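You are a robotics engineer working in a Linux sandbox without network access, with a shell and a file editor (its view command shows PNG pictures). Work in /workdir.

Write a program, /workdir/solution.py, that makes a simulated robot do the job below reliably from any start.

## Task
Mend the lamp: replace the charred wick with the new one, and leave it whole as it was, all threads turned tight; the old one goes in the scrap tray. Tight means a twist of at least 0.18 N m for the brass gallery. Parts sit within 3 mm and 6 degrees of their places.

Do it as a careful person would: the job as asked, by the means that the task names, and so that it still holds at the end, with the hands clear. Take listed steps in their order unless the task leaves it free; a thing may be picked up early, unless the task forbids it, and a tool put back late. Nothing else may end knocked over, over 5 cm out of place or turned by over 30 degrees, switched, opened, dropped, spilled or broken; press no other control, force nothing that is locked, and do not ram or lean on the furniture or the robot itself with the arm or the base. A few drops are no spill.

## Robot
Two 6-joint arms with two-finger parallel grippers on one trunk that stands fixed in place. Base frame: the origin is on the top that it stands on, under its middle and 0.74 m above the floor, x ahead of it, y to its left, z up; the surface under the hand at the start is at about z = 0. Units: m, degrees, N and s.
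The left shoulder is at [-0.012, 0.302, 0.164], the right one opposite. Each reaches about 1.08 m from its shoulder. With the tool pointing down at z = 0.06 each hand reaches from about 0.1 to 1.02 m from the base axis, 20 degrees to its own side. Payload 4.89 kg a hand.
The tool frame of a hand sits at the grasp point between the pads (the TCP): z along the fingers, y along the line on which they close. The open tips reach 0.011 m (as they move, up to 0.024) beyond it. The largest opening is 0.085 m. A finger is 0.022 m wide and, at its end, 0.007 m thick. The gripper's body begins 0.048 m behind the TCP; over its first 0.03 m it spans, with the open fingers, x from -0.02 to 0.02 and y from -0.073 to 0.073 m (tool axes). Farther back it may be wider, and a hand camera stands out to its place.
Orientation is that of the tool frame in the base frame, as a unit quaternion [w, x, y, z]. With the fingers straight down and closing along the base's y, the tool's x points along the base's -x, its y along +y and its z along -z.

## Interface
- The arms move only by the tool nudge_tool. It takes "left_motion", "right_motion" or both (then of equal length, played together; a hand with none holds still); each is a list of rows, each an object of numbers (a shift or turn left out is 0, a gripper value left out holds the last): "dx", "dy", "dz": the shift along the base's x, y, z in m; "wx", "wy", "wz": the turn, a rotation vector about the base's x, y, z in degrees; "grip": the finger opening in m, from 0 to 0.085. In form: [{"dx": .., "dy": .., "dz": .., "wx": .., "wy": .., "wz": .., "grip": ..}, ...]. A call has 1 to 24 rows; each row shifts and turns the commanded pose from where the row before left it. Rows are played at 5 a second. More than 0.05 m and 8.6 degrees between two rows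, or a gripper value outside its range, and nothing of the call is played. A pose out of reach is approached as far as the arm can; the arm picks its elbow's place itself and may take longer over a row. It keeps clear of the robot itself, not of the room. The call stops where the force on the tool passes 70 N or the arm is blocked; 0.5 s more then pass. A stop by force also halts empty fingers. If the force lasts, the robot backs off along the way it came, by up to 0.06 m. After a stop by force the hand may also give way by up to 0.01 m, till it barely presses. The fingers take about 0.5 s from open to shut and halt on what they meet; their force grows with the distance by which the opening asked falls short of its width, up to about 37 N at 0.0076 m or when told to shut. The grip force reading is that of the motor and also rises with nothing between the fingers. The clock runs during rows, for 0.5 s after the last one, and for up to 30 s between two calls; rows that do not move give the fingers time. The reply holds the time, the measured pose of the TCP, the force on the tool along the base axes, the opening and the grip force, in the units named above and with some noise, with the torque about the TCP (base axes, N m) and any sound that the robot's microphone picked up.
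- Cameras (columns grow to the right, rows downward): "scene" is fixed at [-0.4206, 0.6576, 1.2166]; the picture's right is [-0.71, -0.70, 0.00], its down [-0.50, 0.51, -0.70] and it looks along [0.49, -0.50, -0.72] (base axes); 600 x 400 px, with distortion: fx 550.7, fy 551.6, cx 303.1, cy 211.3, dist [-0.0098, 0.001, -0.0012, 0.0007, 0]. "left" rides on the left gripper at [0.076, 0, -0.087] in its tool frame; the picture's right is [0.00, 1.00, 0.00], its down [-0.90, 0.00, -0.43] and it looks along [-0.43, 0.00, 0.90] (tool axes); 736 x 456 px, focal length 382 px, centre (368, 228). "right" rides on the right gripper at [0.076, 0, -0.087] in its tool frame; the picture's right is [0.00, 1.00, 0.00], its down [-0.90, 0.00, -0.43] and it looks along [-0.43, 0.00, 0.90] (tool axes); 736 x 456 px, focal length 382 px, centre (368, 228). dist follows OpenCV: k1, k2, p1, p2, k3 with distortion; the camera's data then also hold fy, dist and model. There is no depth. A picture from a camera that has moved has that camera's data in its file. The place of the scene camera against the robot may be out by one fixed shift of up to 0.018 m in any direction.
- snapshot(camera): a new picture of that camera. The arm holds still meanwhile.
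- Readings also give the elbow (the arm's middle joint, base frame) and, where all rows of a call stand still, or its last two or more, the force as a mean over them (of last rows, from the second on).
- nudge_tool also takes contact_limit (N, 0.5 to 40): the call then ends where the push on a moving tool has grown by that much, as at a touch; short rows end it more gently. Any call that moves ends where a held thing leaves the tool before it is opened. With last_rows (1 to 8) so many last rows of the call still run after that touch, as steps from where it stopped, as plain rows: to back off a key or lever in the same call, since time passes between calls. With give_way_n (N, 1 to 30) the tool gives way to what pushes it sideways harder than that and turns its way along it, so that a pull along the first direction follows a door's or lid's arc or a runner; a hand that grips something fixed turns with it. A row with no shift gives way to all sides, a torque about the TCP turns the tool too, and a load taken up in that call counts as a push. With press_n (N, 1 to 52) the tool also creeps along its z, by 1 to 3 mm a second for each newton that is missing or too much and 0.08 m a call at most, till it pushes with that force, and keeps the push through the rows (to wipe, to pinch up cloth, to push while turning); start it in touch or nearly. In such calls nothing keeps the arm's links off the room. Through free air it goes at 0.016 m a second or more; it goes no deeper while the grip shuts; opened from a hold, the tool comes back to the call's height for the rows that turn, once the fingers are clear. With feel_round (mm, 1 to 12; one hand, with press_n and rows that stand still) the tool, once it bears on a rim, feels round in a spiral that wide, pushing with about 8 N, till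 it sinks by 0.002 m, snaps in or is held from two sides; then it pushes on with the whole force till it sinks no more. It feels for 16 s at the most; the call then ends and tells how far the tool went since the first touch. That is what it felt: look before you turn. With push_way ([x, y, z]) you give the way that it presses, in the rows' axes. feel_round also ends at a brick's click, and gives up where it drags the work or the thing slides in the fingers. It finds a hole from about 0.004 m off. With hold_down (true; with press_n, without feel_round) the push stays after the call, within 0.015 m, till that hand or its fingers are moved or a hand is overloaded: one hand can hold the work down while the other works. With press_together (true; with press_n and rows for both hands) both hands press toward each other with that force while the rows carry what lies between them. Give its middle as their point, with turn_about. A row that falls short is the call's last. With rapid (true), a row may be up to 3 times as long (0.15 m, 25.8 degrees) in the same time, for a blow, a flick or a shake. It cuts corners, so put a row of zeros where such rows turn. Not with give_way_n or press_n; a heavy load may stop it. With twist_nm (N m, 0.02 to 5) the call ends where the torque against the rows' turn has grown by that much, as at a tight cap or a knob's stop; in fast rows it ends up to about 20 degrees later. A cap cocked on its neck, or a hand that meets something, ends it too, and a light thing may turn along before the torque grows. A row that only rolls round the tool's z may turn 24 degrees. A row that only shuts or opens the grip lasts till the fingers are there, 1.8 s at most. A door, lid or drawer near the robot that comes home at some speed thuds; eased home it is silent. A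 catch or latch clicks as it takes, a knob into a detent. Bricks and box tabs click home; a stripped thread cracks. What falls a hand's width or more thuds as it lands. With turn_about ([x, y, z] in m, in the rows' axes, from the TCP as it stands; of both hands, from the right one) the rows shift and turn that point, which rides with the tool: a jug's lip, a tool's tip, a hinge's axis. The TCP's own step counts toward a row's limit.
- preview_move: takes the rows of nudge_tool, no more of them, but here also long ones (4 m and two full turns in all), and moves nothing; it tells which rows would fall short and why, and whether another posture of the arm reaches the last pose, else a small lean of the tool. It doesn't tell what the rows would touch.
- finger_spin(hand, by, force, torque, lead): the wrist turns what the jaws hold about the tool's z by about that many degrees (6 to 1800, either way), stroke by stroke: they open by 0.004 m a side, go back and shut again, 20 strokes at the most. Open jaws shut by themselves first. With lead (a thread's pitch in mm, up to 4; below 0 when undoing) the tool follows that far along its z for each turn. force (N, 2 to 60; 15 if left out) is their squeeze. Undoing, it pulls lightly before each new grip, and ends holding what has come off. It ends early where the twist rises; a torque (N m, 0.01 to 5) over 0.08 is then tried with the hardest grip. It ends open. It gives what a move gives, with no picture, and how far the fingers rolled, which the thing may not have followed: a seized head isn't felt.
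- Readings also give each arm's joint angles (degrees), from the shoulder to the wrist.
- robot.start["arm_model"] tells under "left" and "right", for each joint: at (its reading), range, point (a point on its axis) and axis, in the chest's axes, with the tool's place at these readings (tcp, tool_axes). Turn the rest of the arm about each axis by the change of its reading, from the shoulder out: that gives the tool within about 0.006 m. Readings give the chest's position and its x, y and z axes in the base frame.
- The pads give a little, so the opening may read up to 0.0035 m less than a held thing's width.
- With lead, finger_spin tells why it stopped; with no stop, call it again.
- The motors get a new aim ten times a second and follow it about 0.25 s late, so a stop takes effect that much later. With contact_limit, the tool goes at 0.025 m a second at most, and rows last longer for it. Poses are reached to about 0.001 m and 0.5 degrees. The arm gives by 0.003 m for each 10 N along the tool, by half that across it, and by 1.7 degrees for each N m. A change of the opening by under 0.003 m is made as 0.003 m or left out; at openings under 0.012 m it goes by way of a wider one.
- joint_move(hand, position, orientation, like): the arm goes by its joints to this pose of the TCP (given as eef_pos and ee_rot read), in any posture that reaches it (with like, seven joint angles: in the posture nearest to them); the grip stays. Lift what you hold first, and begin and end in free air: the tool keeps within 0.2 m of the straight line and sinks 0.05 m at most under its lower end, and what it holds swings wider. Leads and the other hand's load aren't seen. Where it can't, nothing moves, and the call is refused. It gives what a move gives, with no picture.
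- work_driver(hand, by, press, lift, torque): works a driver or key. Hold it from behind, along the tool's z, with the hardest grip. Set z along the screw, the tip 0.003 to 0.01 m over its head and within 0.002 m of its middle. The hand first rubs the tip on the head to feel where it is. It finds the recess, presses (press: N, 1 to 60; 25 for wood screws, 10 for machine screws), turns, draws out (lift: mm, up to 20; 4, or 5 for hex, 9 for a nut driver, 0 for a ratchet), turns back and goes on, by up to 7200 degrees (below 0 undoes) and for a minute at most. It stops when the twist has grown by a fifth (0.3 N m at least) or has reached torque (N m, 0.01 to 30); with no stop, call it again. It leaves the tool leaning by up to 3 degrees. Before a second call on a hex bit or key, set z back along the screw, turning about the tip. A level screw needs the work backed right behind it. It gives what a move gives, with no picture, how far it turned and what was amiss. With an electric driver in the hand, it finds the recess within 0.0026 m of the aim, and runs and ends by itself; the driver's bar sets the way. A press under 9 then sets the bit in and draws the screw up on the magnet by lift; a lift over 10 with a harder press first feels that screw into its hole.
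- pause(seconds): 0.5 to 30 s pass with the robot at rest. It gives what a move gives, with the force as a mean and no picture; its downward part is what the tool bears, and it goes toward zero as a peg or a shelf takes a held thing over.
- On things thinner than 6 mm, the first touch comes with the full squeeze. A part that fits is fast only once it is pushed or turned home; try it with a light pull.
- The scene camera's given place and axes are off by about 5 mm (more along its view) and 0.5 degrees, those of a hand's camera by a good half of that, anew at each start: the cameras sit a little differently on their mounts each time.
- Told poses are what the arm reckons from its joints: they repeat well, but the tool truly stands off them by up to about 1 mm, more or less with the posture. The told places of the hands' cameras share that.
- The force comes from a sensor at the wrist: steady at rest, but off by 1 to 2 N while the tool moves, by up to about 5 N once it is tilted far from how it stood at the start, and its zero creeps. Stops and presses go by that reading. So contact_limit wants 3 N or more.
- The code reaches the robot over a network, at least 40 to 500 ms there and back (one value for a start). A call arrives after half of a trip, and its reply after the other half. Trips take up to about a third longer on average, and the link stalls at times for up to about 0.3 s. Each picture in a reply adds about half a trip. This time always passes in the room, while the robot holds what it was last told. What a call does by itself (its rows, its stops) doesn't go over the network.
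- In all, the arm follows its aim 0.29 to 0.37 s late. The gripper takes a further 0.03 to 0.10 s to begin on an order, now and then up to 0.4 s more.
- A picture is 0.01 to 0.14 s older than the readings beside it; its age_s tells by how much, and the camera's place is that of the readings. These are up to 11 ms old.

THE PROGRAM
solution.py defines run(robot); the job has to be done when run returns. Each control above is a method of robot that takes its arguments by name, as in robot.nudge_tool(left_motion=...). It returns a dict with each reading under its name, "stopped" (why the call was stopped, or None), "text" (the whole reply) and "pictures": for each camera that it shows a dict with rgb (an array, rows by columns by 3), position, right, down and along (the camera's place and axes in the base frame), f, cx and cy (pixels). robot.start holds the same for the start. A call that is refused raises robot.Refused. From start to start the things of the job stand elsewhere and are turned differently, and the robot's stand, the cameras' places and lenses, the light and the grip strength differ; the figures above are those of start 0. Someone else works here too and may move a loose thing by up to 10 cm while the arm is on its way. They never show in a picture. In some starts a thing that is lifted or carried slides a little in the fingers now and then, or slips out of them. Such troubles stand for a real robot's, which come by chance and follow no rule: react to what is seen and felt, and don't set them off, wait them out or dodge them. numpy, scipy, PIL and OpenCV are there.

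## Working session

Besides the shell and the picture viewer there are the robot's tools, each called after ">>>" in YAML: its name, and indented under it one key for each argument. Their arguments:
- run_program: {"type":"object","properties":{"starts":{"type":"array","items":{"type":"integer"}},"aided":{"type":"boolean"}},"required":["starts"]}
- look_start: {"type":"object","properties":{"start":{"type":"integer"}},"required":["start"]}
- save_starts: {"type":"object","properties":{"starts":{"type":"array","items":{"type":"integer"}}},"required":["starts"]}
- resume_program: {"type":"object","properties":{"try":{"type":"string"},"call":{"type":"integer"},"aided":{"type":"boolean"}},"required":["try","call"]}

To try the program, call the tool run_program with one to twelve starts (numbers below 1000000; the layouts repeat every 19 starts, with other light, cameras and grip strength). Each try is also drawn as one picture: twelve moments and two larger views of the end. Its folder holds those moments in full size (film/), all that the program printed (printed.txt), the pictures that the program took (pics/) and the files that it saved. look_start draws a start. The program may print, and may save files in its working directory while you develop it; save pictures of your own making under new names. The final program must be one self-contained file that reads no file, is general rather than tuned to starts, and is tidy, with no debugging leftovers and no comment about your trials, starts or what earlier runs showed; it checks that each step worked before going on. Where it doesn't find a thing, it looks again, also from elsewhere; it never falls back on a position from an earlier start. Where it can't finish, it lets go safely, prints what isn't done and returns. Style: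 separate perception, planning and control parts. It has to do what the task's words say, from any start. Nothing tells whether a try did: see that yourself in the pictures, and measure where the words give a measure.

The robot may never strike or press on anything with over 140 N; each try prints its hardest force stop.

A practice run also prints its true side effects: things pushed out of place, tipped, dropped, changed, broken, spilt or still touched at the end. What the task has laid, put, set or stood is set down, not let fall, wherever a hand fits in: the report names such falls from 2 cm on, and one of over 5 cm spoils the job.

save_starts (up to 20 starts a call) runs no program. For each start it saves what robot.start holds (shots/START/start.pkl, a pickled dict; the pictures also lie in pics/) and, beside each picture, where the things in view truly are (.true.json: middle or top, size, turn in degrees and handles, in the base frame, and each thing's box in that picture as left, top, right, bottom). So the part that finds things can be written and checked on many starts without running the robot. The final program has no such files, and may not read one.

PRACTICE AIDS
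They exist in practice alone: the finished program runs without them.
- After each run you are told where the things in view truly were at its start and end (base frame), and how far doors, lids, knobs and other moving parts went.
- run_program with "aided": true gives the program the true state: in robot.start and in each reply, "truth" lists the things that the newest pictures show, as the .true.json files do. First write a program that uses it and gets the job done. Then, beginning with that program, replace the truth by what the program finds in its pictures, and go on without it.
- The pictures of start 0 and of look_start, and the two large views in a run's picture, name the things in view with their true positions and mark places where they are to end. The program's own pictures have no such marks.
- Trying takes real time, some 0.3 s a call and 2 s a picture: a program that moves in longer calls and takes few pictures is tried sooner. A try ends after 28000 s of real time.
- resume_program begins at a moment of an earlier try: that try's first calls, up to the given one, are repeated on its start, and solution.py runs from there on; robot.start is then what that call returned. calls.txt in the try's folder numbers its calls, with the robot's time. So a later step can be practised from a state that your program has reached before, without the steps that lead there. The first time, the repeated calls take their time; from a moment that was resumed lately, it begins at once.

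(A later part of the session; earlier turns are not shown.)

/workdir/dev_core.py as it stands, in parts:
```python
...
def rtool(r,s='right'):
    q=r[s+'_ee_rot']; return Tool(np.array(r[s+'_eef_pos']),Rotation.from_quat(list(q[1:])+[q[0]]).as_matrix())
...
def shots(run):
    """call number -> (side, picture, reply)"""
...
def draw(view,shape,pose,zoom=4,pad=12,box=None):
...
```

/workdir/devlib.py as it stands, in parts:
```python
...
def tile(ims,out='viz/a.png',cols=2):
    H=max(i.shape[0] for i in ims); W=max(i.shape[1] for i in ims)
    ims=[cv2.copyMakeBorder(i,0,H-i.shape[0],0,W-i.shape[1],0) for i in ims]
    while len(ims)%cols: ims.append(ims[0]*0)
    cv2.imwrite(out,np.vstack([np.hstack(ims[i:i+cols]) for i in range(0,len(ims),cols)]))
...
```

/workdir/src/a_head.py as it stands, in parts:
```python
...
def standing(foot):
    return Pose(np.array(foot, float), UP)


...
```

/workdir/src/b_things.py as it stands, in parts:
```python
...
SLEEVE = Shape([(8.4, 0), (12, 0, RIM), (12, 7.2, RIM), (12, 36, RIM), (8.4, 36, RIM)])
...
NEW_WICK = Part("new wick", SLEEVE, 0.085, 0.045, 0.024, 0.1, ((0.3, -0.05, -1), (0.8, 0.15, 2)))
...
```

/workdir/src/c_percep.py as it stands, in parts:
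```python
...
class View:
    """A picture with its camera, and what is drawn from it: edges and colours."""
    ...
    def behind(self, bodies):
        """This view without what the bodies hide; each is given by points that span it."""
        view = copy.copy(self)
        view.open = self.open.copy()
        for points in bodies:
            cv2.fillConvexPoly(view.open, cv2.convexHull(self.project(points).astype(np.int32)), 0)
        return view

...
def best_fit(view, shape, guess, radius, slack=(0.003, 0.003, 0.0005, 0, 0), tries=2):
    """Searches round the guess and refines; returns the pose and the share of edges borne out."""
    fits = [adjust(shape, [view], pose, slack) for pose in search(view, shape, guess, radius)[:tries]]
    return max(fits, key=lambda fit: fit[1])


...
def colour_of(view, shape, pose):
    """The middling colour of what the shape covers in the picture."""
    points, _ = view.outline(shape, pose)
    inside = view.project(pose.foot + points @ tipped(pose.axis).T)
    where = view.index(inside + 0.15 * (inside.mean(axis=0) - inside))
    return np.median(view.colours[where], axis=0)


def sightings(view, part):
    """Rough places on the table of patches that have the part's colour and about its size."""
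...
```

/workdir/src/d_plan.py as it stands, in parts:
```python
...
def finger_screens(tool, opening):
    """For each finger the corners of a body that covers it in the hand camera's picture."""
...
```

>>> run_program:
  starts: [57,59,60,61,62,63,64,65,66,67,68,69]
  aided: true

```text
start 57: the program ran to its end; ended at 373 s after 181 calls; force stops 0; side effects: none; picture: runs/019_start57/film.png
truly, at the start (base frame, m): new wick middle [0.015, 0.099, 0.018], turned -57.0 degrees; perforated thimble middle [0.15, -0.05, 0.133], turned -90.0 degrees; glass chimney middle [0.15, -0.05, 0.178], turned -90.0 degrees; green shade middle [0.15, -0.05, 0.159], turned -90.0 degrees; brass gallery middle [0.15, -0.05, 0.107], turned -90.0 degrees; scrap tray top [0.273, -0.262, 0.004], turned -114.0 degrees
truly, at the end (base frame, m): new wick middle [0.309, 0.03, 0.018], turned -57.0 degrees; perforated thimble middle [0.46, -0.255, 0.015], turned 154.0 degrees; glass chimney middle [0.235, 0.136, 0.068], turned -146.0 degrees; green shade middle [0.4, -0.075, 0.044], turned -176.0 degrees; charred wick middle [0.274, -0.259, 0.022], turned 110.0 degrees; scrap tray top [0.273, -0.262, 0.004], turned -114.0 degrees; oil lamp font middle [0.15, -0.05, 0.065], turned -90.0 degrees; leaflet middle [0.395, 0.311, 0.133], turned -73.0 degrees; scrap tray middle [0.273, -0.262, 0.013], turned -114.0 degrees
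ed; the  
   #175 t=364 n=1 d=[0 0 0 0] 0.0372-> [314.6  34.9  43.7] F [0.2, 0.0, 0.5] Tz 0.0 op 0.0376 0.2  
   #176 t=366 n=6 d=[18.1 18.  54.3  0. ] -> [332.7  53.4  98.2] F [0.7, -1.2, 0.0] Tz -0.08 op 0.0376 0.0  
  loose new wick [309.27  30.15   0.  ] change inf
TROUBLE the new wick does not stand where it was put
the new wick does not stand where it was put; trying again
>> recover new wick
   #178 t=369 n=1 d=[0 0 0 0] 0.044-> [332.6  53.3  98.2] F [0.6, -1.1, 0.0] Tz -0.07 op 0.0437 0.0  
   #179 t=371 n=9 d=[ 0.  0. 80.  0.] -> [332.6  53.9 178.4] F [1.0, -0.4, -0.9] Tz -0.07 op 0.0437 0.1  
   #180 t=373 n=1 d=[0 0 0 0] 0.085-> [332.6  53.9 178.3] F [0.6, -0.5, -1.0] Tz -0.05 op 0.0847 0.1  
  loose new wick [332.7  53.4   0. ] change inf
TROUBLE no recovery
Not done: no recovery.
mount [-2.15  0.79  1.72  0.09 -0.05 -0.03] cpu 17
                                                                                                                                                                                                                                                                                                                                                                                                                                                                                                                                                                                                                                                                                                                                                                                                                                                                                                                                                                                                                                                                                                                                                                                                                                                                                                                                                                                                                                                                                                                                                            
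EVENTS 0 TROUBLES ['#99 the right hand did not get where it was sent', '#177 the new wick does not stand where it was put', '#181 no recovery']

start 59: the program ran to its end; ended at 882 s after 423 calls; force stops 0; side effects: none; picture: runs/019_start59/film.png
truly, at the start (base frame, m): new wick middle [0.224, 0.214, 0.018], turned 58.0 degrees; glass chimney middle [0.15, 0.1, 0.178], turned -90.0 degrees; green shade middle [0.15, 0.1, 0.159], turned -90.0 degrees; scrap tray top [0.278, -0.103, 0.004], turned -94.0 degrees; leaflet middle [0.406, 0.441, 0.133], turned -89.0 degrees; oil lamp font middle [0.15, 0.1, 0.065], turned -90.0 degrees; scrap tray middle [0.278, -0.103, 0.013], turned -94.0 degrees
truly, at the end (base frame, m): new wick middle [0.148, 0.097, 0.103], turned -28.0 degrees; perforated thimble middle [0.43, -0.24, 0.015], turned 153.0 degrees; glass chimney middle [0.445, -0.074, 0.068], turned 175.0 degrees; green shade middle [0.354, 0.091, 0.044], turned -170.0 degrees; brass gallery middle [0.148, 0.096, 0.109], turned 20.0 degrees; charred wick middle [0.279, -0.104, 0.022], turned 145.0 degrees; scrap tray top [0.278, -0.103, 0.004], turned -94.0 degrees; oil lamp font middle [0.148, 0.096, 0.065], turned -90.0 degrees; scrap tray middle [0.278, -0.103, 0.013], turned -94.0 degrees; leaflet middle [0.406, 0.441, 0.133], turned -89.0 degrees
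t was sent; trying again
>> recover gallery
   #420 t=878 n=1 d=[0 0 0 0] 0.074-> [148.9  96.2 118.2] F [0.1, 0.4, 0.1] Tz -0.01 op 0.0742 0.1  
   #421 t=881 n=9 d=[ 0.  0. 80.  0.] -> [148.6  96.  197.8] F [-0.3, -0.2, -0.3] Tz -0.03 op 0.0742 0.0  
   #422 t=882 n=1 d=[0 0 0 0] 0.085-> [148.7  96.  197.9] F [-0.3, -0.1, -0.3] Tz -0.04 op 0.0851 0.0  
in seat? [-0.35 -0.79  1.29] 0.30056343414210346 0.6868537666174298
TROUBLE the gallery could not be dealt with
Not done: the gallery could not be dealt with.
mount [ 2.44  0.53  6.11 -0.06 -0.08 -0.08] cpu 21
                                                                                                                                                                                                                                                                                                                                                                                                                                                                                                                                                                                                                                                                                                                                                                                                                                                                                                                                                                                                                                                                                                                                                                                                                                                                                                                                                                                                                                                                                                                                                            
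EVENTS 1 TROUBLES ['#99 the right hand did not get where it was sent', '#209 the right hand did not get where it was sent', '#251 the right hand did not get where it was sent', '#293 the right hand did not get where it was sent', '#335 the right hand did not get where it was sent', '#377 the right hand did not get where it was sent', '#419 the right hand did not get where it was sent', '#423 the gallery could not be dealt with']

start 60: the program ran to its end; ended at 822 s after 409 calls; force stops 0; side effects: none; picture: runs/019_start60/film.png
truly, at the start (base frame, m): new wick middle [0.203, 0.273, 0.018], turned 72.0 degrees; glass chimney middle [0.15, 0.1, 0.178], turned -90.0 degrees; green shade middle [0.15, 0.1, 0.159], turned -90.0 degrees; scrap tray top [0.09, -0.191, 0.004], turned -80.0 degrees; leaflet middle [0.411, 0.447, 0.133], turned -93.0 degrees
truly, at the end (base frame, m): new wick middle [0.149, 0.097, 0.103], turned 63.0 degrees; green shade middle [0.28, -0.076, 0.044], turned -171.0 degrees; brass gallery middle [0.149, 0.096, 0.109], turned 24.0 degrees; charred wick middle [0.089, -0.19, 0.022], turned 144.0 degrees; scrap tray top [0.091, -0.191, 0.004], turned -80.0 degrees; oil lamp font middle [0.149, 0.096, 0.065], turned -90.0 degrees; scrap tray middle [0.091, -0.191, 0.013], turned -80.0 degrees; leaflet middle [0.411, 0.447, 0.133], turned -93.0 degrees
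ot get where it was sent
the right hand did not get where it was sent; trying again
>> recover gallery
   #406 t=819 n=1 d=[0 0 0 0] 0.074-> [149.   96.8 116.9] F [0.1, 0.0, 0.4] Tz 0.01 op 0.0741 0.0  
   #407 t=821 n=9 d=[ 0.  0. 80.  0.] -> [149.   96.6 197.5] F [0.0, 0.1, -0.3] Tz 0.01 op 0.0741 0.0  
   #408 t=822 n=1 d=[0 0 0 0] 0.085-> [149.   96.6 197.4] F [-0.1, -0.4, -0.4] Tz 0.0 op 0.0849 0.2  
in seat? [-0.78 -0.83  1.15] 0.5114674259947726 0.6892911010558069
TROUBLE the gallery could not be dealt with
Not done: the gallery could not be dealt with.
mount [ 1.95  0.63  2.93 -0.03 -0.23 -0.12] cpu 20
                                                                                                                                                                                                                                                                                                                                                                                                                                                                                                                                                                                                                                                                                                                                                                                                                                                                                                                                                                                                                                                                                                                                                                                                                                                                                                                                                                                                                                                                                                                                                            
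EVENTS 0 TROUBLES ['#195 the right hand did not get where it was sent', '#237 the right hand did not get where it was sent', '#279 the right hand did not get where it was sent', '#321 the right hand did not get where it was sent', '#363 the right hand did not get where it was sent', '#405 the right hand did not get where it was sent', '#409 the gallery could not be dealt with']

start 61: the program ran to its end; ended at 868 s after 422 calls; force stops 0; side effects: none; picture: runs/019_start61/film.png
truly, at the start (base frame, m): new wick middle [0.171, 0.035, 0.018], turned 132.0 degrees; glass chimney middle [0.15, -0.1, 0.178], turned -90.0 degrees; green shade middle [0.15, -0.1, 0.159], turned -90.0 degrees; brass gallery middle [0.15, -0.1, 0.107], turned -90.0 degrees; scrap tray top [0.255, -0.281, 0.004], turned -89.0 degrees; leaflet middle [0.469, 0.125, 0.133], turned -98.0 degrees
truly, at the end (base frame, m): new wick middle [0.145, -0.097, 0.103], turned -50.0 degrees; glass chimney middle [0.25, 0.134, 0.068], turned -140.0 degrees; green shade middle [0.459, -0.255, 0.044], turned 159.0 degrees; brass gallery middle [0.145, -0.098, 0.109], turned 11.0 degrees; charred wick middle [0.254, -0.28, 0.022], turned 159.0 degrees; scrap tray top [0.255, -0.281, 0.004], turned -89.0 degrees; oil lamp font middle [0.145, -0.098, 0.065], turned -98.0 degrees; scrap tray middle [0.255, -0.281, 0.013], turned -89.0 degrees; leaflet middle [0.469, 0.125, 0.133], turned -98.0 degrees
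it was sent; trying again
>> recover gallery
   #419 t=864 n=1 d=[0 0 0 0] 0.074-> [145.4 -98.  116.6] F [-0.1, -0.2, 0.8] Tz -0.02 op 0.0739 0.1  
   #420 t=867 n=9 d=[ 0.  0. 80.  0.] -> [145.6 -98.  197.5] F [-1.2, 0.6, -0.5] Tz -0.04 op 0.0739 0.0  
   #421 t=868 n=1 d=[0 0 0 0] 0.085-> [145.6 -98.  197.4] F [-1.2, 0.7, -0.1] Tz -0.04 op 0.0853 0.0  
in seat? [-0.43  1.21  1.82] 0.5993550109958489 0.7581903276131046
TROUBLE the gallery could not be dealt with
Not done: the gallery could not be dealt with.
mount [ 0.45 -1.59 -4.53  0.06  0.01  0.01] cpu 20
                                                                                                                                                                                                                                                                                                                                                                                                                                                                                                                                                                                                                                                                                                                                                                                                                                                                                                                                                                                                                                                                                                                                                                                                                                                                                                                                                                                                                                                                                                                                                            
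EVENTS 0 TROUBLES ['#99 the right hand did not get where it was sent', '#208 the right hand did not get where it was sent', '#250 the right hand did not get where it was sent', '#292 the right hand did not get where it was sent', '#334 the right hand did not get where it was sent', '#376 the right hand did not get where it was sent', '#418 the right hand did not get where it was sent', '#422 the gallery could not be dealt with']

start 62: the program ran to its end; ended at 779 s after 351 calls; force stops 0; side effects: none; picture: runs/019_start62/film.png
truly, at the start (base frame, m): new wick middle [0.196, 0.252, 0.018], turned 129.0 degrees; perforated thimble middle [0.15, 0.0, 0.133], turned -90.0 degrees; glass chimney middle [0.15, 0.0, 0.178], turned -90.0 degrees; green shade middle [0.15, 0.0, 0.159], turned -90.0 degrees; scrap tray top [0.272, -0.298, 0.004], turned -127.0 degrees; leaflet middle [0.416, 0.206, 0.133], turned -93.0 degrees
truly, at the end (base frame, m): new wick middle [0.147, -0.003, 0.103], turned -163.0 degrees; perforated thimble middle [0.236, 0.165, 0.015], turned -89.0 degrees; glass chimney middle [0.295, -0.121, 0.068], turned -177.0 degrees; green shade middle [0.445, -0.165, 0.044], turned 165.0 degrees; brass gallery middle [0.147, -0.003, 0.109], turned -97.0 degrees; charred wick middle [0.269, -0.299, 0.022], turned 105.0 degrees; oil lamp font middle [0.147, -0.003, 0.065], turned -91.0 degrees; leaflet middle [0.416, 0.206, 0.133], turned -93.0 degrees; scrap tray middle [0.272, -0.298, 0.013], turned -127.0 degrees
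 right hand did not get where it was sent; trying again
>> recover gallery
   #348 t=774 n=1 d=[0 0 0 0] 0.074-> [147.5  -2.3 117.8] F [0.7, 0.4, 0.2] Tz 0.02 op 0.0739 0.2  
   #349 t=777 n=9 d=[ 0.  0. 80.  0.] -> [147.4  -3.2 198.2] F [0.8, 1.1, 0.1] Tz 0.01 op 0.0739 0.1  
   #350 t=778 n=1 d=[0 0 0 0] 0.085-> [147.4  -3.1 198.1] F [0.8, 0.6, -0.6] Tz 0.0 op 0.0853 0.1  
in seat? [-1.79 -0.98  1.4 ] 0.6145348579713493 0.6981424148606811
TROUBLE the gallery could not be dealt with
Not done: the gallery could not be dealt with.
mount [ 2.66 -0.87 -2.45 -0.07  0.05  0.02] cpu 20
                                                                                                                                                                                                                                                                                                                                                                                                                                                                                                                                                                                                                                                                                                                                                                                                                                                                                                                                                                                                                                                                                                                                                                                                                                                                                                                                                                                                                                                                                                                                                            
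EVENTS 2 TROUBLES ['#99 the right hand did not get where it was sent', '#207 the right hand did not get where it was sent', '#249 the right hand did not get where it was sent', '#291 the right hand did not get where it was sent', '#315 the gallery slipped out of the fingers', '#328 the gallery does not come off', '#347 the right hand did not get where it was sent', '#351 the gallery could not be dealt with']

start 63: the program ran to its end; ended at 991 s after 425 calls; force stops 0; side effects: none; picture: runs/019_start63/film.png
truly, at the start (base frame, m): new wick middle [0.153, 0.235, 0.018], turned 46.0 degrees; glass chimney middle [0.15, 0.1, 0.178], turned -90.0 degrees; green shade middle [0.15, 0.1, 0.159], turned -90.0 degrees; brass gallery middle [0.15, 0.1, 0.107], turned -90.0 degrees; scrap tray top [0.144, -0.212, 0.004], turned -62.0 degrees; leaflet middle [0.439, 0.424, 0.133], turned -93.0 degrees
truly, at the end (base frame, m): new wick middle [0.148, 0.096, 0.103], turned -113.0 degrees; glass chimney middle [0.325, -0.21, 0.068], turned 160.0 degrees; green shade middle [0.325, -0.03, 0.044], turned -171.0 degrees; brass gallery middle [0.147, 0.095, 0.109], turned 23.0 degrees; charred wick middle [0.158, -0.209, 0.022], turned -171.0 degrees; scrap tray top [0.144, -0.212, 0.004], turned -62.0 degrees; oil lamp font middle [0.147, 0.095, 0.065], turned -89.0 degrees; scrap tray middle [0.144, -0.212, 0.013], turned -62.0 degrees; leaflet middle [0.439, 0.424, 0.133], turned -93.0 degrees
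 where it was sent
the right hand did not get where it was sent; trying again
>> recover gallery
   #422 t=986 n=1 d=[0 0 0 0] 0.074-> [148.6  96.6 116.8] F [-0.3, 1.2, 0.1] Tz -0.02 op 0.0739 0.0  
   #423 t=989 n=9 d=[ 0.  0. 80.  0.] -> [148.3  96.3 197.2] F [-0.2, 0.9, -1.2] Tz -0.04 op 0.0739 0.2  
   #424 t=990 n=1 d=[0 0 0 0] 0.085-> [148.3  96.4 197.1] F [-0.6, 0.9, -1.1] Tz -0.04 op 0.0848 0.0  
in seat? [-0.73 -0.93  1.5 ] 0.16769579940309706 0.7094281298299846
TROUBLE the gallery could not be dealt with
Not done: the gallery could not be dealt with.
mount [ 1.22 -0.08 -2.25  0.01 -0.06 -0.03] cpu 21
                                                                                                                                                                                                                                                                                                                                                                                                                                                                                                                                                                                                                                                                                                                                                                                                                                                                                                                                                                                                                                                                                                                                                                                                                                                                                                                                                                                                                                                                                                                                                            
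EVENTS 1 TROUBLES ['#211 the right hand did not get where it was sent', '#253 the right hand did not get where it was sent', '#295 the right hand did not get where it was sent', '#337 the right hand did not get where it was sent', '#379 the right hand did not get where it was sent', '#421 the right hand did not get where it was sent', '#425 the gallery could not be dealt with']

start 64: the program ran to its end; ended at 855 s after 412 calls; force stops 0; side effects: none; picture: runs/019_start64/film.png
truly, at the start (base frame, m): new wick middle [0.153, 0.267, 0.018], turned 34.0 degrees; perforated thimble middle [0.15, 0.0, 0.133], turned -90.0 degrees; glass chimney middle [0.15, 0.0, 0.178], turned -90.0 degrees; green shade middle [0.15, 0.0, 0.159], turned -90.0 degrees; brass gallery middle [0.15, 0.0, 0.107], turned -90.0 degrees; scrap tray top [0.266, -0.283, 0.004], turned -114.0 degrees; leaflet middle [0.412, 0.207, 0.133], turned -86.0 degrees
truly, at the end (base frame, m): new wick middle [0.151, -0.002, 0.103], turned 33.0 degrees; perforated thimble middle [0.43, -0.33, 0.015], turned 150.0 degrees; glass chimney middle [0.311, -0.12, 0.068], turned -179.0 degrees; green shade middle [0.475, -0.15, 0.044], turned 165.0 degrees; brass gallery middle [0.15, -0.003, 0.109], turned 22.0 degrees; charred wick middle [0.264, -0.285, 0.022], turned 109.0 degrees; scrap tray top [0.266, -0.283, 0.004], turned -114.0 degrees; oil lamp font middle [0.15, -0.003, 0.065], turned -87.0 degrees; leaflet middle [0.412, 0.207, 0.133], turned -86.0 degrees; scrap tray middle [0.266, -0.283, 0.013], turned -114.0 degrees
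et where it was sent
the right hand did not get where it was sent; trying again
>> recover gallery
   #409 t=851 n=1 d=[0 0 0 0] 0.074-> [150.6  -2.2 117.3] F [-0.4, -0.2, 0.7] Tz 0.0 op 0.0739 0.2  
   #410 t=854 n=9 d=[ 0.  0. 80.  0.] -> [150.2  -2.6 197.2] F [-0.4, -0.2, 0.4] Tz -0.01 op 0.0739 0.1  
   #411 t=855 n=1 d=[0 0 0 0] 0.085-> [150.2  -2.6 197.2] F [-0.1, -0.2, 0.4] Tz -0.02 op 0.0851 0.1  
in seat? [-0.7   0.14  1.65] 0.28374417956138726 0.802731411229135
TROUBLE the gallery could not be dealt with
Not done: the gallery could not be dealt with.
mount [-0.59 -3.12  0.38  0.06  0.06  0.  ] cpu 21
                                                                                                                                                                                                                                                                                                                                                                                                                                                                                                                                                                                                                                                                                                                                                                                                                                                                                                                                                                                                                                                                                                                                                                                                                                                                                                                                                                                                                                                                                                                                                            
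EVENTS 0 TROUBLES ['#194 the right hand did not get where it was sent', '#236 the right hand did not get where it was sent', '#278 the right hand did not get where it was sent', '#320 the right hand did not get where it was sent', '#362 the right hand did not get where it was sent', '#408 the right hand did not get where it was sent', '#412 the gallery could not be dealt with']

start 65: the program ran to its end; ended at 294 s after 144 calls; force stops 0; side effects: none; picture: runs/019_start65/film.png
truly, at the start (base frame, m): new wick middle [0.011, 0.145, 0.018], turned -67.0 degrees; glass chimney middle [0.15, 0.1, 0.178], turned -90.0 degrees; green shade middle [0.15, 0.1, 0.159], turned -90.0 degrees; brass gallery middle [0.15, 0.1, 0.107], turned -90.0 degrees; scrap tray top [0.347, -0.128, 0.004], turned -124.0 degrees; leaflet middle [0.425, 0.288, 0.133], turned -74.0 degrees; scrap tray middle [0.347, -0.128, 0.013], turned -124.0 degrees
truly, at the end (base frame, m): new wick middle [0.011, 0.145, 0.018], turned -67.0 degrees; perforated thimble middle [0.325, 0.044, 0.015], turned -171.0 degrees; glass chimney middle [0.205, -0.091, 0.068], turned -165.0 degrees; green shade middle [0.46, -0.331, 0.044], turned 144.0 degrees; brass gallery middle [0.49, -0.045, 0.021], turned -158.0 degrees; charred wick middle [0.346, -0.132, 0.022], turned -90.0 degrees; scrap tray top [0.347, -0.128, 0.004], turned -124.0 degrees; scrap tray middle [0.347, -0.128, 0.013], turned -124.0 degrees; oil lamp font middle [0.15, 0.1, 0.065], turned -90.0 degrees; leaflet middle [0.425, 0.288, 0.133], turned -74.0 degrees
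01, in run
    try: _run(spy)
         ~~~~^^^^^
  File "solution.py", line 1235, in run
    mender.mend()
    ~~~~~~~~~~~^^
  File "solution.py", line 889, in mend
    self.carry(part, self.fit)
    ~~~~~~~~~~^^^^^^^^^^^^^^^^
  File "solution.py", line 897, in carry
    self.take(part)
    ~~~~~~~~~^^^^^^
  File "solution.py", line 1280, in g
    r=f(self,*a,**k)
  File "solution.py", line 1040, in take
    self.take_from_table(part)
    ~~~~~~~~~~~~~~~~~~~~^^^^^^
  File "solution.py", line 1094, in take_from_table
    pose = world.loose[part]
           ~~~~~~~~~~~^^^^^^
KeyError: Part(name='new wick', shape=<<run_path>.Shape object at 0x7fc18db3b9d0>, seat=0.085, hold=0.045, width=0.024, weight=0.1, colours=((0.3, -0.05, -1), (0.8, 0.15, 2)))
mount [0.2  2.42 0.8  0.1  0.29 0.16] cpu 14
                                                                                                                                                                                                                                                                                                                                                                                                                                                                                                                                                                                                                                                                                                                                                                                                                                                                                                                                                                                                                                                                                                                                                                                                                                                                                                                                                                                                                                                                                                                                                            
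EVENTS 1 TROUBLES ["KeyError(Part(name='new wick', shape=<<run_path>.Shape object at 0x7fc18db3b9d0>, seat=0.085, hold=0.045, width=0.024, weight=0.1, colours=((0.3, -0.05, -1), (0.8, 0.15, 2))))"]

start 66: the program ran to its end; ended at 919 s after 413 calls; force stops 0; side effects: none; picture: runs/019_start66/film.png
truly, at the start (base frame, m): new wick middle [0.195, 0.208, 0.018], turned 125.0 degrees; glass chimney middle [0.15, 0.0, 0.178], turned -90.0 degrees; green shade middle [0.15, 0.0, 0.159], turned -90.0 degrees; scrap tray top [0.116, -0.18, 0.004], turned -89.0 degrees; leaflet middle [0.373, 0.333, 0.133], turned -104.0 degrees
truly, at the end (base frame, m): new wick middle [0.15, 0.002, 0.103], turned -95.0 degrees; glass chimney middle [0.355, -0.255, 0.068], turned 150.0 degrees; green shade middle [0.355, -0.075, 0.044], turned -180.0 degrees; brass gallery middle [0.149, 0.001, 0.109], turned 23.0 degrees; charred wick middle [0.114, -0.179, 0.022], turned 151.0 degrees; scrap tray top [0.116, -0.18, 0.004], turned -89.0 degrees; oil lamp font middle [0.149, 0.001, 0.065], turned -82.0 degrees; scrap tray middle [0.116, -0.18, 0.013], turned -89.0 degrees; leaflet middle [0.373, 0.333, 0.133], turned -104.0 degrees
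t where it was sent
the right hand did not get where it was sent; trying again
>> recover gallery
   #410 t=914 n=1 d=[0 0 0 0] 0.074-> [149.2   1.9 118. ] F [0.2, -0.1, 0.4] Tz -0.01 op 0.0744 0.1  
   #411 t=917 n=9 d=[ 0.  0. 80.  0.] -> [149.2   1.8 198.2] F [0.2, -0.2, -0.4] Tz -0.03 op 0.0744 0.1  
   #412 t=918 n=1 d=[0 0 0 0] 0.085-> [149.2   1.9 198.3] F [0.5, 0.1, -0.4] Tz -0.03 op 0.0853 0.1  
in seat? [-1.03 -0.69  0.98] 0.31384908374679066 0.6358024691358025
TROUBLE the gallery could not be dealt with
Not done: the gallery could not be dealt with.
mount [-1.6  -0.44  0.34 -0.1   0.19  0.13] cpu 20
                                                                                                                                                                                                                                                                                                                                                                                                                                                                                                                                                                                                                                                                                                                                                                                                                                                                                                                                                                                                                                                                                                                                                                                                                                                                                                                                                                                                                                                                                                                                                            
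EVENTS 0 TROUBLES ['#199 the right hand did not get where it was sent', '#241 the right hand did not get where it was sent', '#283 the right hand did not get where it was sent', '#325 the right hand did not get where it was sent', '#367 the right hand did not get where it was sent', '#409 the right hand did not get where it was sent', '#413 the gallery could not be dealt with']

start 67: the program ran to its end; ended at 871 s after 419 calls; force stops 0; side effects: none; picture: runs/019_start67/film.png
truly, at the start (base frame, m): new wick middle [0.333, 0.124, 0.018], turned 114.0 degrees; glass chimney middle [0.15, 0.0, 0.178], turned -90.0 degrees; green shade middle [0.15, 0.0, 0.159], turned -90.0 degrees; brass gallery middle [0.15, 0.0, 0.107], turned -90.0 degrees; scrap tray top [0.261, -0.172, 0.004], turned -106.0 degrees; leaflet middle [0.47, 0.313, 0.133], turned -88.0 degrees
truly, at the end (base frame, m): new wick middle [0.15, -0.003, 0.103], turned -126.0 degrees; perforated thimble middle [0.249, 0.166, 0.015], turned -89.0 degrees; glass chimney middle [0.37, -0.029, 0.068], turned -179.0 degrees; green shade middle [0.46, -0.209, 0.044], turned 169.0 degrees; brass gallery middle [0.15, -0.003, 0.109], turned 32.0 degrees; charred wick middle [0.259, -0.174, 0.022], turned 151.0 degrees; scrap tray top [0.261, -0.172, 0.004], turned -106.0 degrees; oil lamp font middle [0.15, -0.003, 0.065], turned -90.0 degrees; scrap tray middle [0.261, -0.172, 0.013], turned -106.0 degrees
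ere it was sent; trying again
>> recover gallery
   #416 t=867 n=1 d=[0 0 0 0] 0.074-> [149.9  -3.9 118.2] F [0.0, 0.5, 0.5] Tz 0.0 op 0.0748 0.2  
   #417 t=870 n=9 d=[ 0.  0. 80.  0.] -> [150.   -3.4 197.6] F [-0.7, 0.2, -0.1] Tz -0.02 op 0.0748 0.0  
   #418 t=871 n=1 d=[0 0 0 0] 0.085-> [150.   -3.4 197.6] F [-0.5, 0.0, -0.4] Tz -0.03 op 0.0852 0.2  
in seat? [-0.43 -0.54  1.92] 0.3362290357683132 0.8690476190476191
TROUBLE the gallery could not be dealt with
Not done: the gallery could not be dealt with.
mount [ 0.24  2.    4.28 -0.18 -0.27 -0.11] cpu 21
                                                                                                                                                                                                                                                                                                                                                                                                                                                                                                                                                                                                                                                                                                                                                                                                                                                                                                                                                                                                                                                                                                                                                                                                                                                                                                                                                                                                                                                                                                                                                            
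EVENTS 2 TROUBLES ['#99 the right hand did not get where it was sent', '#205 the right hand did not get where it was sent', '#247 the right hand did not get where it was sent', '#289 the right hand did not get where it was sent', '#331 the right hand did not get where it was sent', '#373 the right hand did not get where it was sent', '#415 the right hand did not get where it was sent', '#419 the gallery could not be dealt with']

start 68: the program ran to its end; ended at 959 s after 432 calls; force stops 0; side effects: none; picture: runs/019_start68/film.png
truly, at the start (base frame, m): new wick middle [0.243, 0.173, 0.018], turned 95.0 degrees; glass chimney middle [0.15, 0.0, 0.178], turned -90.0 degrees; green shade middle [0.15, 0.0, 0.159], turned -90.0 degrees; scrap tray top [0.087, -0.211, 0.004], turned -125.0 degrees; leaflet middle [0.457, 0.213, 0.133], turned -102.0 degrees
truly, at the end (base frame, m): new wick middle [0.148, -0.002, 0.103], turned -161.0 degrees; perforated thimble middle [0.385, -0.555, 0.015], turned 106.0 degrees; glass chimney middle [0.386, -0.359, 0.068], turned 136.0 degrees; green shade middle [0.355, -0.18, 0.044], turned 166.0 degrees; brass gallery middle [0.149, -0.002, 0.109], turned 23.0 degrees; charred wick middle [0.106, -0.185, 0.022], turned -164.0 degrees; scrap tray top [0.087, -0.211, 0.004], turned -125.0 degrees; oil lamp font middle [0.149, -0.002, 0.065], turned -90.0 degrees; scrap tray middle [0.087, -0.211, 0.013], turned -125.0 degrees; leaflet middle [0.457, 0.213, 0.133], turned -102.0 degrees
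not get where it was sent
the right hand did not get where it was sent; trying again
>> recover gallery
   #429 t=955 n=1 d=[0 0 0 0] 0.074-> [149.2  -2.7 118.3] F [1.0, -0.2, 0.6] Tz 0.0 op 0.074 0.1  
   #430 t=957 n=9 d=[ 0.  0. 80.  0.] -> [148.8  -2.5 198.2] F [1.6, 0.1, 1.4] Tz -0.02 op 0.0744 0.0  
   #431 t=959 n=1 d=[0 0 0 0] 0.085-> [148.9  -2.4 198.2] F [1.5, 0.1, 1.3] Tz -0.01 op 0.0851 0.1  
in seat? [-0.2  -0.38  1.68] 0.16251869692313842 0.7682926829268293
TROUBLE the gallery could not be dealt with
Not done: the gallery could not be dealt with.
mount [-0.53 -1.96  0.03  0.06 -0.01 -0.01] cpu 21
                                                                                                                                                                                                                                                                                                                                                                                                                                                                                                                                                                                                                                                                                                                                                                                                                                                                                                                                                                                                                                                                                                                                                                                                                                                                                                                                                                                                                                                                                                                                                            
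EVENTS 0 TROUBLES ['#218 the right hand did not get where it was sent', '#260 the right hand did not get where it was sent', '#302 the right hand did not get where it was sent', '#344 the right hand did not get where it was sent', '#386 the right hand did not get where it was sent', '#428 the right hand did not get where it was sent', '#432 the gallery could not be dealt with']

start 69: the program ran to its end; ended at 717 s after 374 calls; force stops 0; side effects: none; picture: runs/019_start69/film.png
truly, at the start (base frame, m): new wick middle [0.142, 0.112, 0.018], turned 68.0 degrees; glass chimney middle [0.15, 0.0, 0.178], turned -90.0 degrees; green shade middle [0.15, 0.0, 0.159], turned -90.0 degrees; scrap tray top [0.083, -0.22, 0.004], turned -110.0 degrees
truly, at the end (base frame, m): new wick middle [0.148, -0.003, 0.103], turned -97.0 degrees; green shade middle [0.355, -0.075, 0.044], turned -180.0 degrees; brass gallery middle [0.148, -0.004, 0.109], turned -103.0 degrees; charred wick middle [0.094, -0.192, 0.022], turned -110.0 degrees; scrap tray top [0.083, -0.22, 0.004], turned -110.0 degrees; oil lamp font middle [0.148, -0.004, 0.065], turned -90.0 degrees; scrap tray middle [0.083, -0.22, 0.013], turned -110.0 degrees; leaflet middle [0.337, 0.415, 0.133], turned -80.0 degrees
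ht hand did not get where it was sent; trying again
>> recover gallery
   #371 t=714 n=1 d=[0 0 0 0] 0.074-> [148.1  -3.  117.4] F [-0.7, 0.0, -1.0] Tz 0.0 op 0.0741 0.1  
   #372 t=716 n=9 d=[ 0.  0. 80.  0.] -> [148.   -3.3 197.5] F [-0.2, 0.5, -0.8] Tz 0.0 op 0.0741 0.0  
   #373 t=717 n=1 d=[0 0 0 0] 0.085-> [148.   -3.2 197.4] F [-0.4, 0.7, -0.7] Tz 0.0 op 0.0851 0.1  
in seat? [-0.57 -0.89  1.52] 0.09946970449743404 0.7142857142857143
TROUBLE the gallery could not be dealt with
Not done: the gallery could not be dealt with.
mount [-2.48  2.37  3.19 -0.12  0.17  0.1 ] cpu 22
                                                                                                                                                                                                                                                                                                                                                                                                                                                                                                                                                                                                                                                                                                                                                                                                                                                                                                                                                                                                                                                                                                                                                                                                                                                                                                                                                                                                                                                                                                                                                            
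EVENTS 1 TROUBLES ['#99 the right hand did not get where it was sent', '#230 the right hand did not get where it was sent', '#272 the right hand did not get where it was sent', '#314 the right hand did not get where it was sent', '#338 the gallery slipped out of the fingers', '#351 the gallery does not come off', '#370 the right hand did not get where it was sent', '#374 the gallery could not be dealt with']
```

```bash
cd /workdir && grep -B7 -m1 'TROUBLE the right' runs/019_start64/printed.txt | cut -c1-220; grep -B5 -m1 'TROUBLE the right' runs/019_start57/printed.txt | cut -c1-220; grep -H '^EVENT ' runs/019*/printed.txt | cut -c10-250; grep -B6 -A3 'slipped' runs/019_start62/printed.txt | cut -c1-220 | head -12
```

```text
   #188 t=354 n=17 d=[  0.     0.     0.   299.99] -> [150.7   0.1 124.2] F [-0.5, 0.6, 0.7] Tz -0.03 op 0.068 0.1  
   #189 t=355 n=2 d=[ 0.    0.   -1.7   0.03] -> [150.6   0.1 123. ] F [-0.4, 0.8, 1.0] Tz -0.03 op 0.068 0.0  
   #190 t=356 n=1 d=[0 0 0 0] 0.044-> [150.9  -0.8 123.1] F [0.0, -2.0, 2.3] Tz -0.07 op 0.0539 35.1  
   #191 t=362 n=24 d=[   0.    0.    0. -300.] {'press_n': 8.0, 'twist_nm': 0.15}-> [150.9  -1.  121.2] F [-1.6, -5.0, 7.4] Tz 0.01 op 0.0537 34.2  
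   #192 t=364 n=1 d=[0 0 0 0] 0.0677-> [150.9  -1.  121.1] F [-0.7, 0.9, 0.8] Tz -0.03 op 0.068 0.1  
   #193 t=368 n=17 d=[  0.     0.     0.   300.08] -> [151.    0.1 119.2] F [-0.7, 0.9, 0.9] Tz -0.02 op 0.068 0.1  
   #194 t=369 n=2 d=[ 0.1   0.1  -1.   -0.04] -> [150.7   0.4 118.2] F [-0.8, 1.4, 0.7] Tz -0.02 op 0.068 0.2  
TROUBLE the right hand did not get where it was sent
   #95 t=193 n=20 d=[ 0.  0.  0. 50.] {'press_n': 22.0}-> [149.3 -48.9 105.3] F [-7.7, -4.0, 22.6] Tz -0.17 op 0.0532 24.3  
   #96 t=198 n=17 d=[  0.     0.     0.   250.42] {'press_n': 5.0}-> [150.8 -49.4 106.8] F [0.9, -2.2, 5.0] Tz -0.05 op 0.0532 23.4  
   #97 t=199 n=1 d=[0 0 0 0] 0.0672-> [150.8 -49.4 106.7] F [-1.2, -0.3, -1.1] Tz -0.01 op 0.068 0.0  
   #98 t=204 n=17 d=[   0.      0.      0.   -300.36] -> [150.1 -49.1 104.3] F [-0.5, 0.0, -0.4] Tz -0.01 op 0.068 0.0  
   #99 t=205 n=2 d=[ 0.2   0.    1.7  -0.01] -> [150.1 -49.2 106.5] F [-0.3, -0.5, -1.0] Tz -0.01 op 0.068 0.1  
TROUBLE the right hand did not get where it was sent
start59/printed.txt:EVENT #128 t=253 SLIDE brass gallery [-0.82 -0.78 15.2 ] -> [-0.06  0.93 16.8 ] tilt 0 at [ 0.38 -0.36  0.16]
start62/printed.txt:EVENT #194 t=404 SLIDE brass gallery [-0.42 -0.23 16.  ] -> [-0.07 -0.23 18.9 ] tilt 0 at [ 0.15 -0.    0.13]
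start62/printed.txt:EVENT #315 t=699 SLIDE brass gallery [ 0.38  0.49 15.4 ] -> [-0.64  0.28 57.3 ] tilt 0 at [ 0.15 -0.    0.17]
start63/printed.txt:EVENT #195 t=412 SLIDE brass gallery [ 1.09 -0.3  14.6 ] -> [ 0.47  0.13 16.5 ] tilt 1 at [0.15 0.1  0.19]
start65/printed.txt:EVENT #117 t=248 SLIDE brass gallery [ 0.05  1.16 12.  ] -> [ 0.69 -0.81 12.7 ] tilt 0 at [ 0.49 -0.04  0.15]
start67/printed.txt:EVENT #41 t=84 SLIDE green shade [-1.18  0.25 49.1 ] -> [-1.13  0.16 54.7 ] tilt 0 at [ 0.15 -0.    0.36]
start67/printed.txt:EVENT #127 t=250 SLIDE brass gallery [-0.1  -0.46 14.2 ] -> [-0.88  0.12 19.7 ] tilt 1 at [ 0.39 -0.28  0.19]
start69/printed.txt:EVENT #338 t=645 SLIDE brass gallery [-0.06 -0.21 14.  ] -> [-0.81 -0.48 53.8 ] tilt 0 at [ 0.15 -0.    0.17]
   #311 t=689 n=17 d=[   0.      0.      0.   -299.93] -> [148.5  -2.  126.5] F [1.1, 0.3, 0.3] Tz 0.03 op 0.0679 0.0  
   #312 t=690 n=2 d=[0.   0.1  1.5  0.03] -> [148.3  -1.8 128.4] F [0.8, 0.6, -0.4] Tz 0.01 op 0.0679 0.2  
   #313 t=691 n=1 d=[0 0 0 0] 0.044-> [148.3  -1.9 128.5] F [0.5, 0.6, 0.1] Tz 0.01 op 0.0536 27.5  
   #314 t=696 n=20 d=[  0.     0.     0.   299.73] {'press_n': 5.0}-> [148.4  -1.8 128.4] F [-0.4, -0.1, 5.2] Tz -0.02 op 0.0536 27.4  
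EVENT #315 t=699 SLIDE brass gallery [ 0.38  0.49 15.4 ] -> [-0.64  0.28 57.3 ] tilt 0 at [ 0.15 -0.    0.17]
   #315 t=699 n=9 d=[ 0.   0.  43.1  0. ] {'contact_limit': 4.6}-> [148.2  -1.5 170.3] F [0.7, 0.7, -0.5] Tz 0.02 op 0.0441 0.1 stopped in row 9 (right hand): the held thing left the tool; the commanded pose is now the 
TROUBLE the gallery slipped out of the fingers
the gallery slipped out of the fingers; trying again
>> recover gallery
   #316 t=701 n=1 d=[0 0 0 0] 0.074-> [148.2  -1.5 170.2] F [0.6, 1.0, -0.7] Tz 0.01 op 0.0739 0.2  
   #317 t=704 n=9 d=[ 0.  0. 80.  0.] -> [148.1  -1.7 250. ] F [0.5, 0.6, -0.3] Tz 0.02 op 0.0739 0.1  
--
```

```bash
cd /workdir && grep -n -A40 '>> take new wick' runs/019_start57/printed.txt | cut -c1-200 | head -34; cat > t1.py <<'E'
from dev_core import *
S=shots('runs/019_start57'); m=np.array([-2.15e-3,0.79e-3,1.72e-3,.09,-.05,-.03])
tc=View(S[2][1]).table_colour; print(tc)
ims=[]
for i in (177,181):
    s,p,r=S[i]; t=rtool(r); v=View(p,m,tc).behind(finger_screens(t,r['right_opening']))
    pose,q=best_fit(v,SLEEVE,standing([.309,.030,0]),0.012); print(pose.foot,q,colour_of(v,SLEEVE,pose))
    ims.append(draw(v,SLEEVE,pose,1,box=(0,0,736,456)))
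S=shots('runs/019_start65'); tcs={}
for i in sorted(S)[:6]:
    s,p,r=S[i]; t=rtool(r,s); v=View(p,table_colour=tcs.get(s)).behind(finger_screens(t,r[s+'_opening'])); tcs[s]=v.table_colour
    pose,q=best_fit(v,SLEEVE,standing([.011,.145,0]),0.012); print(s,pose.foot,q,colour_of(v,SLEEVE,pose),[x[:2] for x in sightings(v,NEW_WICK)])
    ims.append(draw(v,SLEEVE,pose,1,box=(0,0,736,456)))
tile(ims,cols=2)
E
python t1.py
```

```text
159:>> take new wick
160-   #157 preview every row is in reach
161-  chose [ 18.3  100.83  43.6 ] roll -29 lean 24 rest [0.35 0.14 0.62]
162-   #158 t=333 n=1 d=[0 0 0 0] 0.044-> [ 272.7 -259.3  109.3] F [-0.9, -1.3, -0.7] Tz -0.03 op 0.0441 0.0  
163-   #159 t=338 n=22 d=[-211.7   403.4    71.2    87.73] -> [ 61.5 144.1 180.3] F [0.3, -0.8, 0.2] Tz -0.04 op 0.0441 0.1  
164-  loose new wick [14.89 98.9   0.02] change 3.1
165-   #161 t=341 n=5 d=[-24.5  -23.1  -82.1    0.03] -> [ 37.1 121.   98.5] F [0.3, 0.0, 0.7] Tz 0.0 op 0.0441 0.1  
166-  loose new wick [14.8  99.16  0.06] change 0.3
167-   #163 t=342 n=1 d=[0 0 0 0] 0.044-> [ 37.2 121.   98.5] F [0.3, 0.0, 0.6] Tz 0.01 op 0.0441 0.1  
168-   #164 t=344 n=3 d=[-11.4  -11.   -35.7    0.05] -> [ 25.8 109.7  62.9] F [0.2, 0.0, 1.0] Tz 0.0 op 0.0441 0.1  
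169-   #165 t=346 n=5 d=[ -6.   -6.  -19.2   0. ] {'contact_limit': 5.0}-> [ 19.7 103.6  43.6] F [0.7, 0.2, 0.0] Tz 0.0 op 0.0441 0.1  
170-   #166 t=347 n=1 d=[0 0 0 0] 0.014-> [ 19.8 103.7  43.7] F [0.4, 0.3, 0.4] Tz 0.01 op 0.0232 23.4  
171-   #167 t=349 n=7 d=[ 8.6  8.6 27.4  0. ] -> [ 28.2 112.6  70.8] F [-0.3, -0.2, -1.0] Tz 0.0 op 0.0232 24.2  
172-   #168 t=351 n=5 d=[25.8  26.   82.2   0.05] -> [ 54.4 137.9 153.5] F [0.1, -0.2, -0.6] Tz -0.02 op 0.0232 24.5  
173->> fit new wick
174->> park new wick
175-   #169 preview every row is in reach
176-  chose [314.77  34.77  43.64] roll -1 lean 24 rest [0.35 0.14 0.62]
177-   #170 t=357 n=18 d=[295.4  -68.9   -0.1    0.05] -> [350.1  69.5 152.8] F [0.4, -0.6, 0.4] Tz -0.02 op 0.0232 24.2  
178-   #171 t=359 n=5 d=[-26.2  -26.   -82.1   -0.04] -> [323.   43.5  71. ] F [0.6, 0.1, 0.3] Tz -0.01 op 0.0232 24.4  
179-  held [-12.07   0.19  42.61] [24.38  0.14] q 0.96
180-   #173 t=360 n=2 d=[ -8.4   -8.1  -19.3   -0.07] -> [314.8  35.1  52. ] F [0.6, -0.8, -0.4] Tz -0.05 op 0.0232 24.2  
181-   #174 t=363 n=9 d=[  0.   0. -16.   0.] {'contact_limit': 3.0}-> [314.6  35.   43.8] F [0.4, 0.1, 1.5] Tz 0.01 op 0.0232 24.1 stopped in row 7 (right hand): the force on the tool changed by as m
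182-   #175 t=364 n=1 d=[0 0 0 0] 0.0372-> [314.6  34.9  43.7] F [0.2, 0.0, 0.5] Tz 0.0 op 0.0376 0.2  
183-   #176 t=366 n=6 d=[18.1 18.  54.3  0. ] -> [332.7  53.4  98.2] F [0.7, -1.2, 0.0] Tz -0.08 op 0.0376 0.0  
184-  loose new wick [309.27  30.15   0.  ] change inf
185-TROUBLE the new wick does not stand where it was put
186-the new wick does not stand where it was put; trying again
187->> recover new wick
188-   #178 t=369 n=1 d=[0 0 0 0] 0.044-> [332.6  53.3  98.2] F [0.6, -1.1, 0.0] Tz -0.07 op 0.0437 0.0  
189-   #179 t=371 n=9 d=[ 0.  0. 80.  0.] -> [332.6  53.9 178.4] F [1.0, -0.4, -0.9] Tz -0.07 op 0.0437 0.1  
190-   #180 t=373 n=1 d=[0 0 0 0] 0.085-> [332.6  53.9 178.3] F [0.6, -0.5, -1.0] Tz -0.05 op 0.0847 0.1  
191-  loose new wick [332.7  53.4   0. ] change inf
192-TROUBLE no recovery
[-0.28  0.    4.62]
[0.31 0.03 0.  ] 0.8611111111111112 [ 0.53  0.05 -1.36]
[0.31 0.03 0.  ] 0.76 [ 0.53  0.05 -1.36]
right [0.   0.13 0.  ] 0.0 [-0.01  0.    0.23] [array([ 0.35, -0.18]), array([ 0.11, -0.47])]
left [0.02 0.15 0.  ] 0.22093023255813954 [ 0.33  0.06 -0.32] [array([-0.1 , -0.05]), array([0.41, 0.14]), array([-0.01,  0.15]), array([0.09, 0.44])]
left [0.   0.14 0.  ] 0.8372093023255814 [ 0.47  0.04 -0.12] [array([0.1 , 0.38]), array([0.09, 0.08]), array([0.06, 0.08]), array([0.03, 0.08])]
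left [ 0.02  0.15 -0.  ] 0.14634146341463414 [ 0.58  0.04 -1.41] [array([-0.02,  0.33])]
right [0.   0.13 0.  ] 0.21825396825396826 [ 0.36  0.01 -0.66] [array([-0.05,  0.  ]), array([0.41, 0.16])]
right [ 0.01  0.14 -0.  ] 0.5813953488372093 [0.44 0.03 0.19] [array([ 0.05, -0.  ]), array([-0.02,  0.04]), array([0.42, 0.14]), array([0.12, 0.16]), array([0.09, 0.21]), array([0.06, 0.4 ]), array([-0.  ,  0.42])]
```

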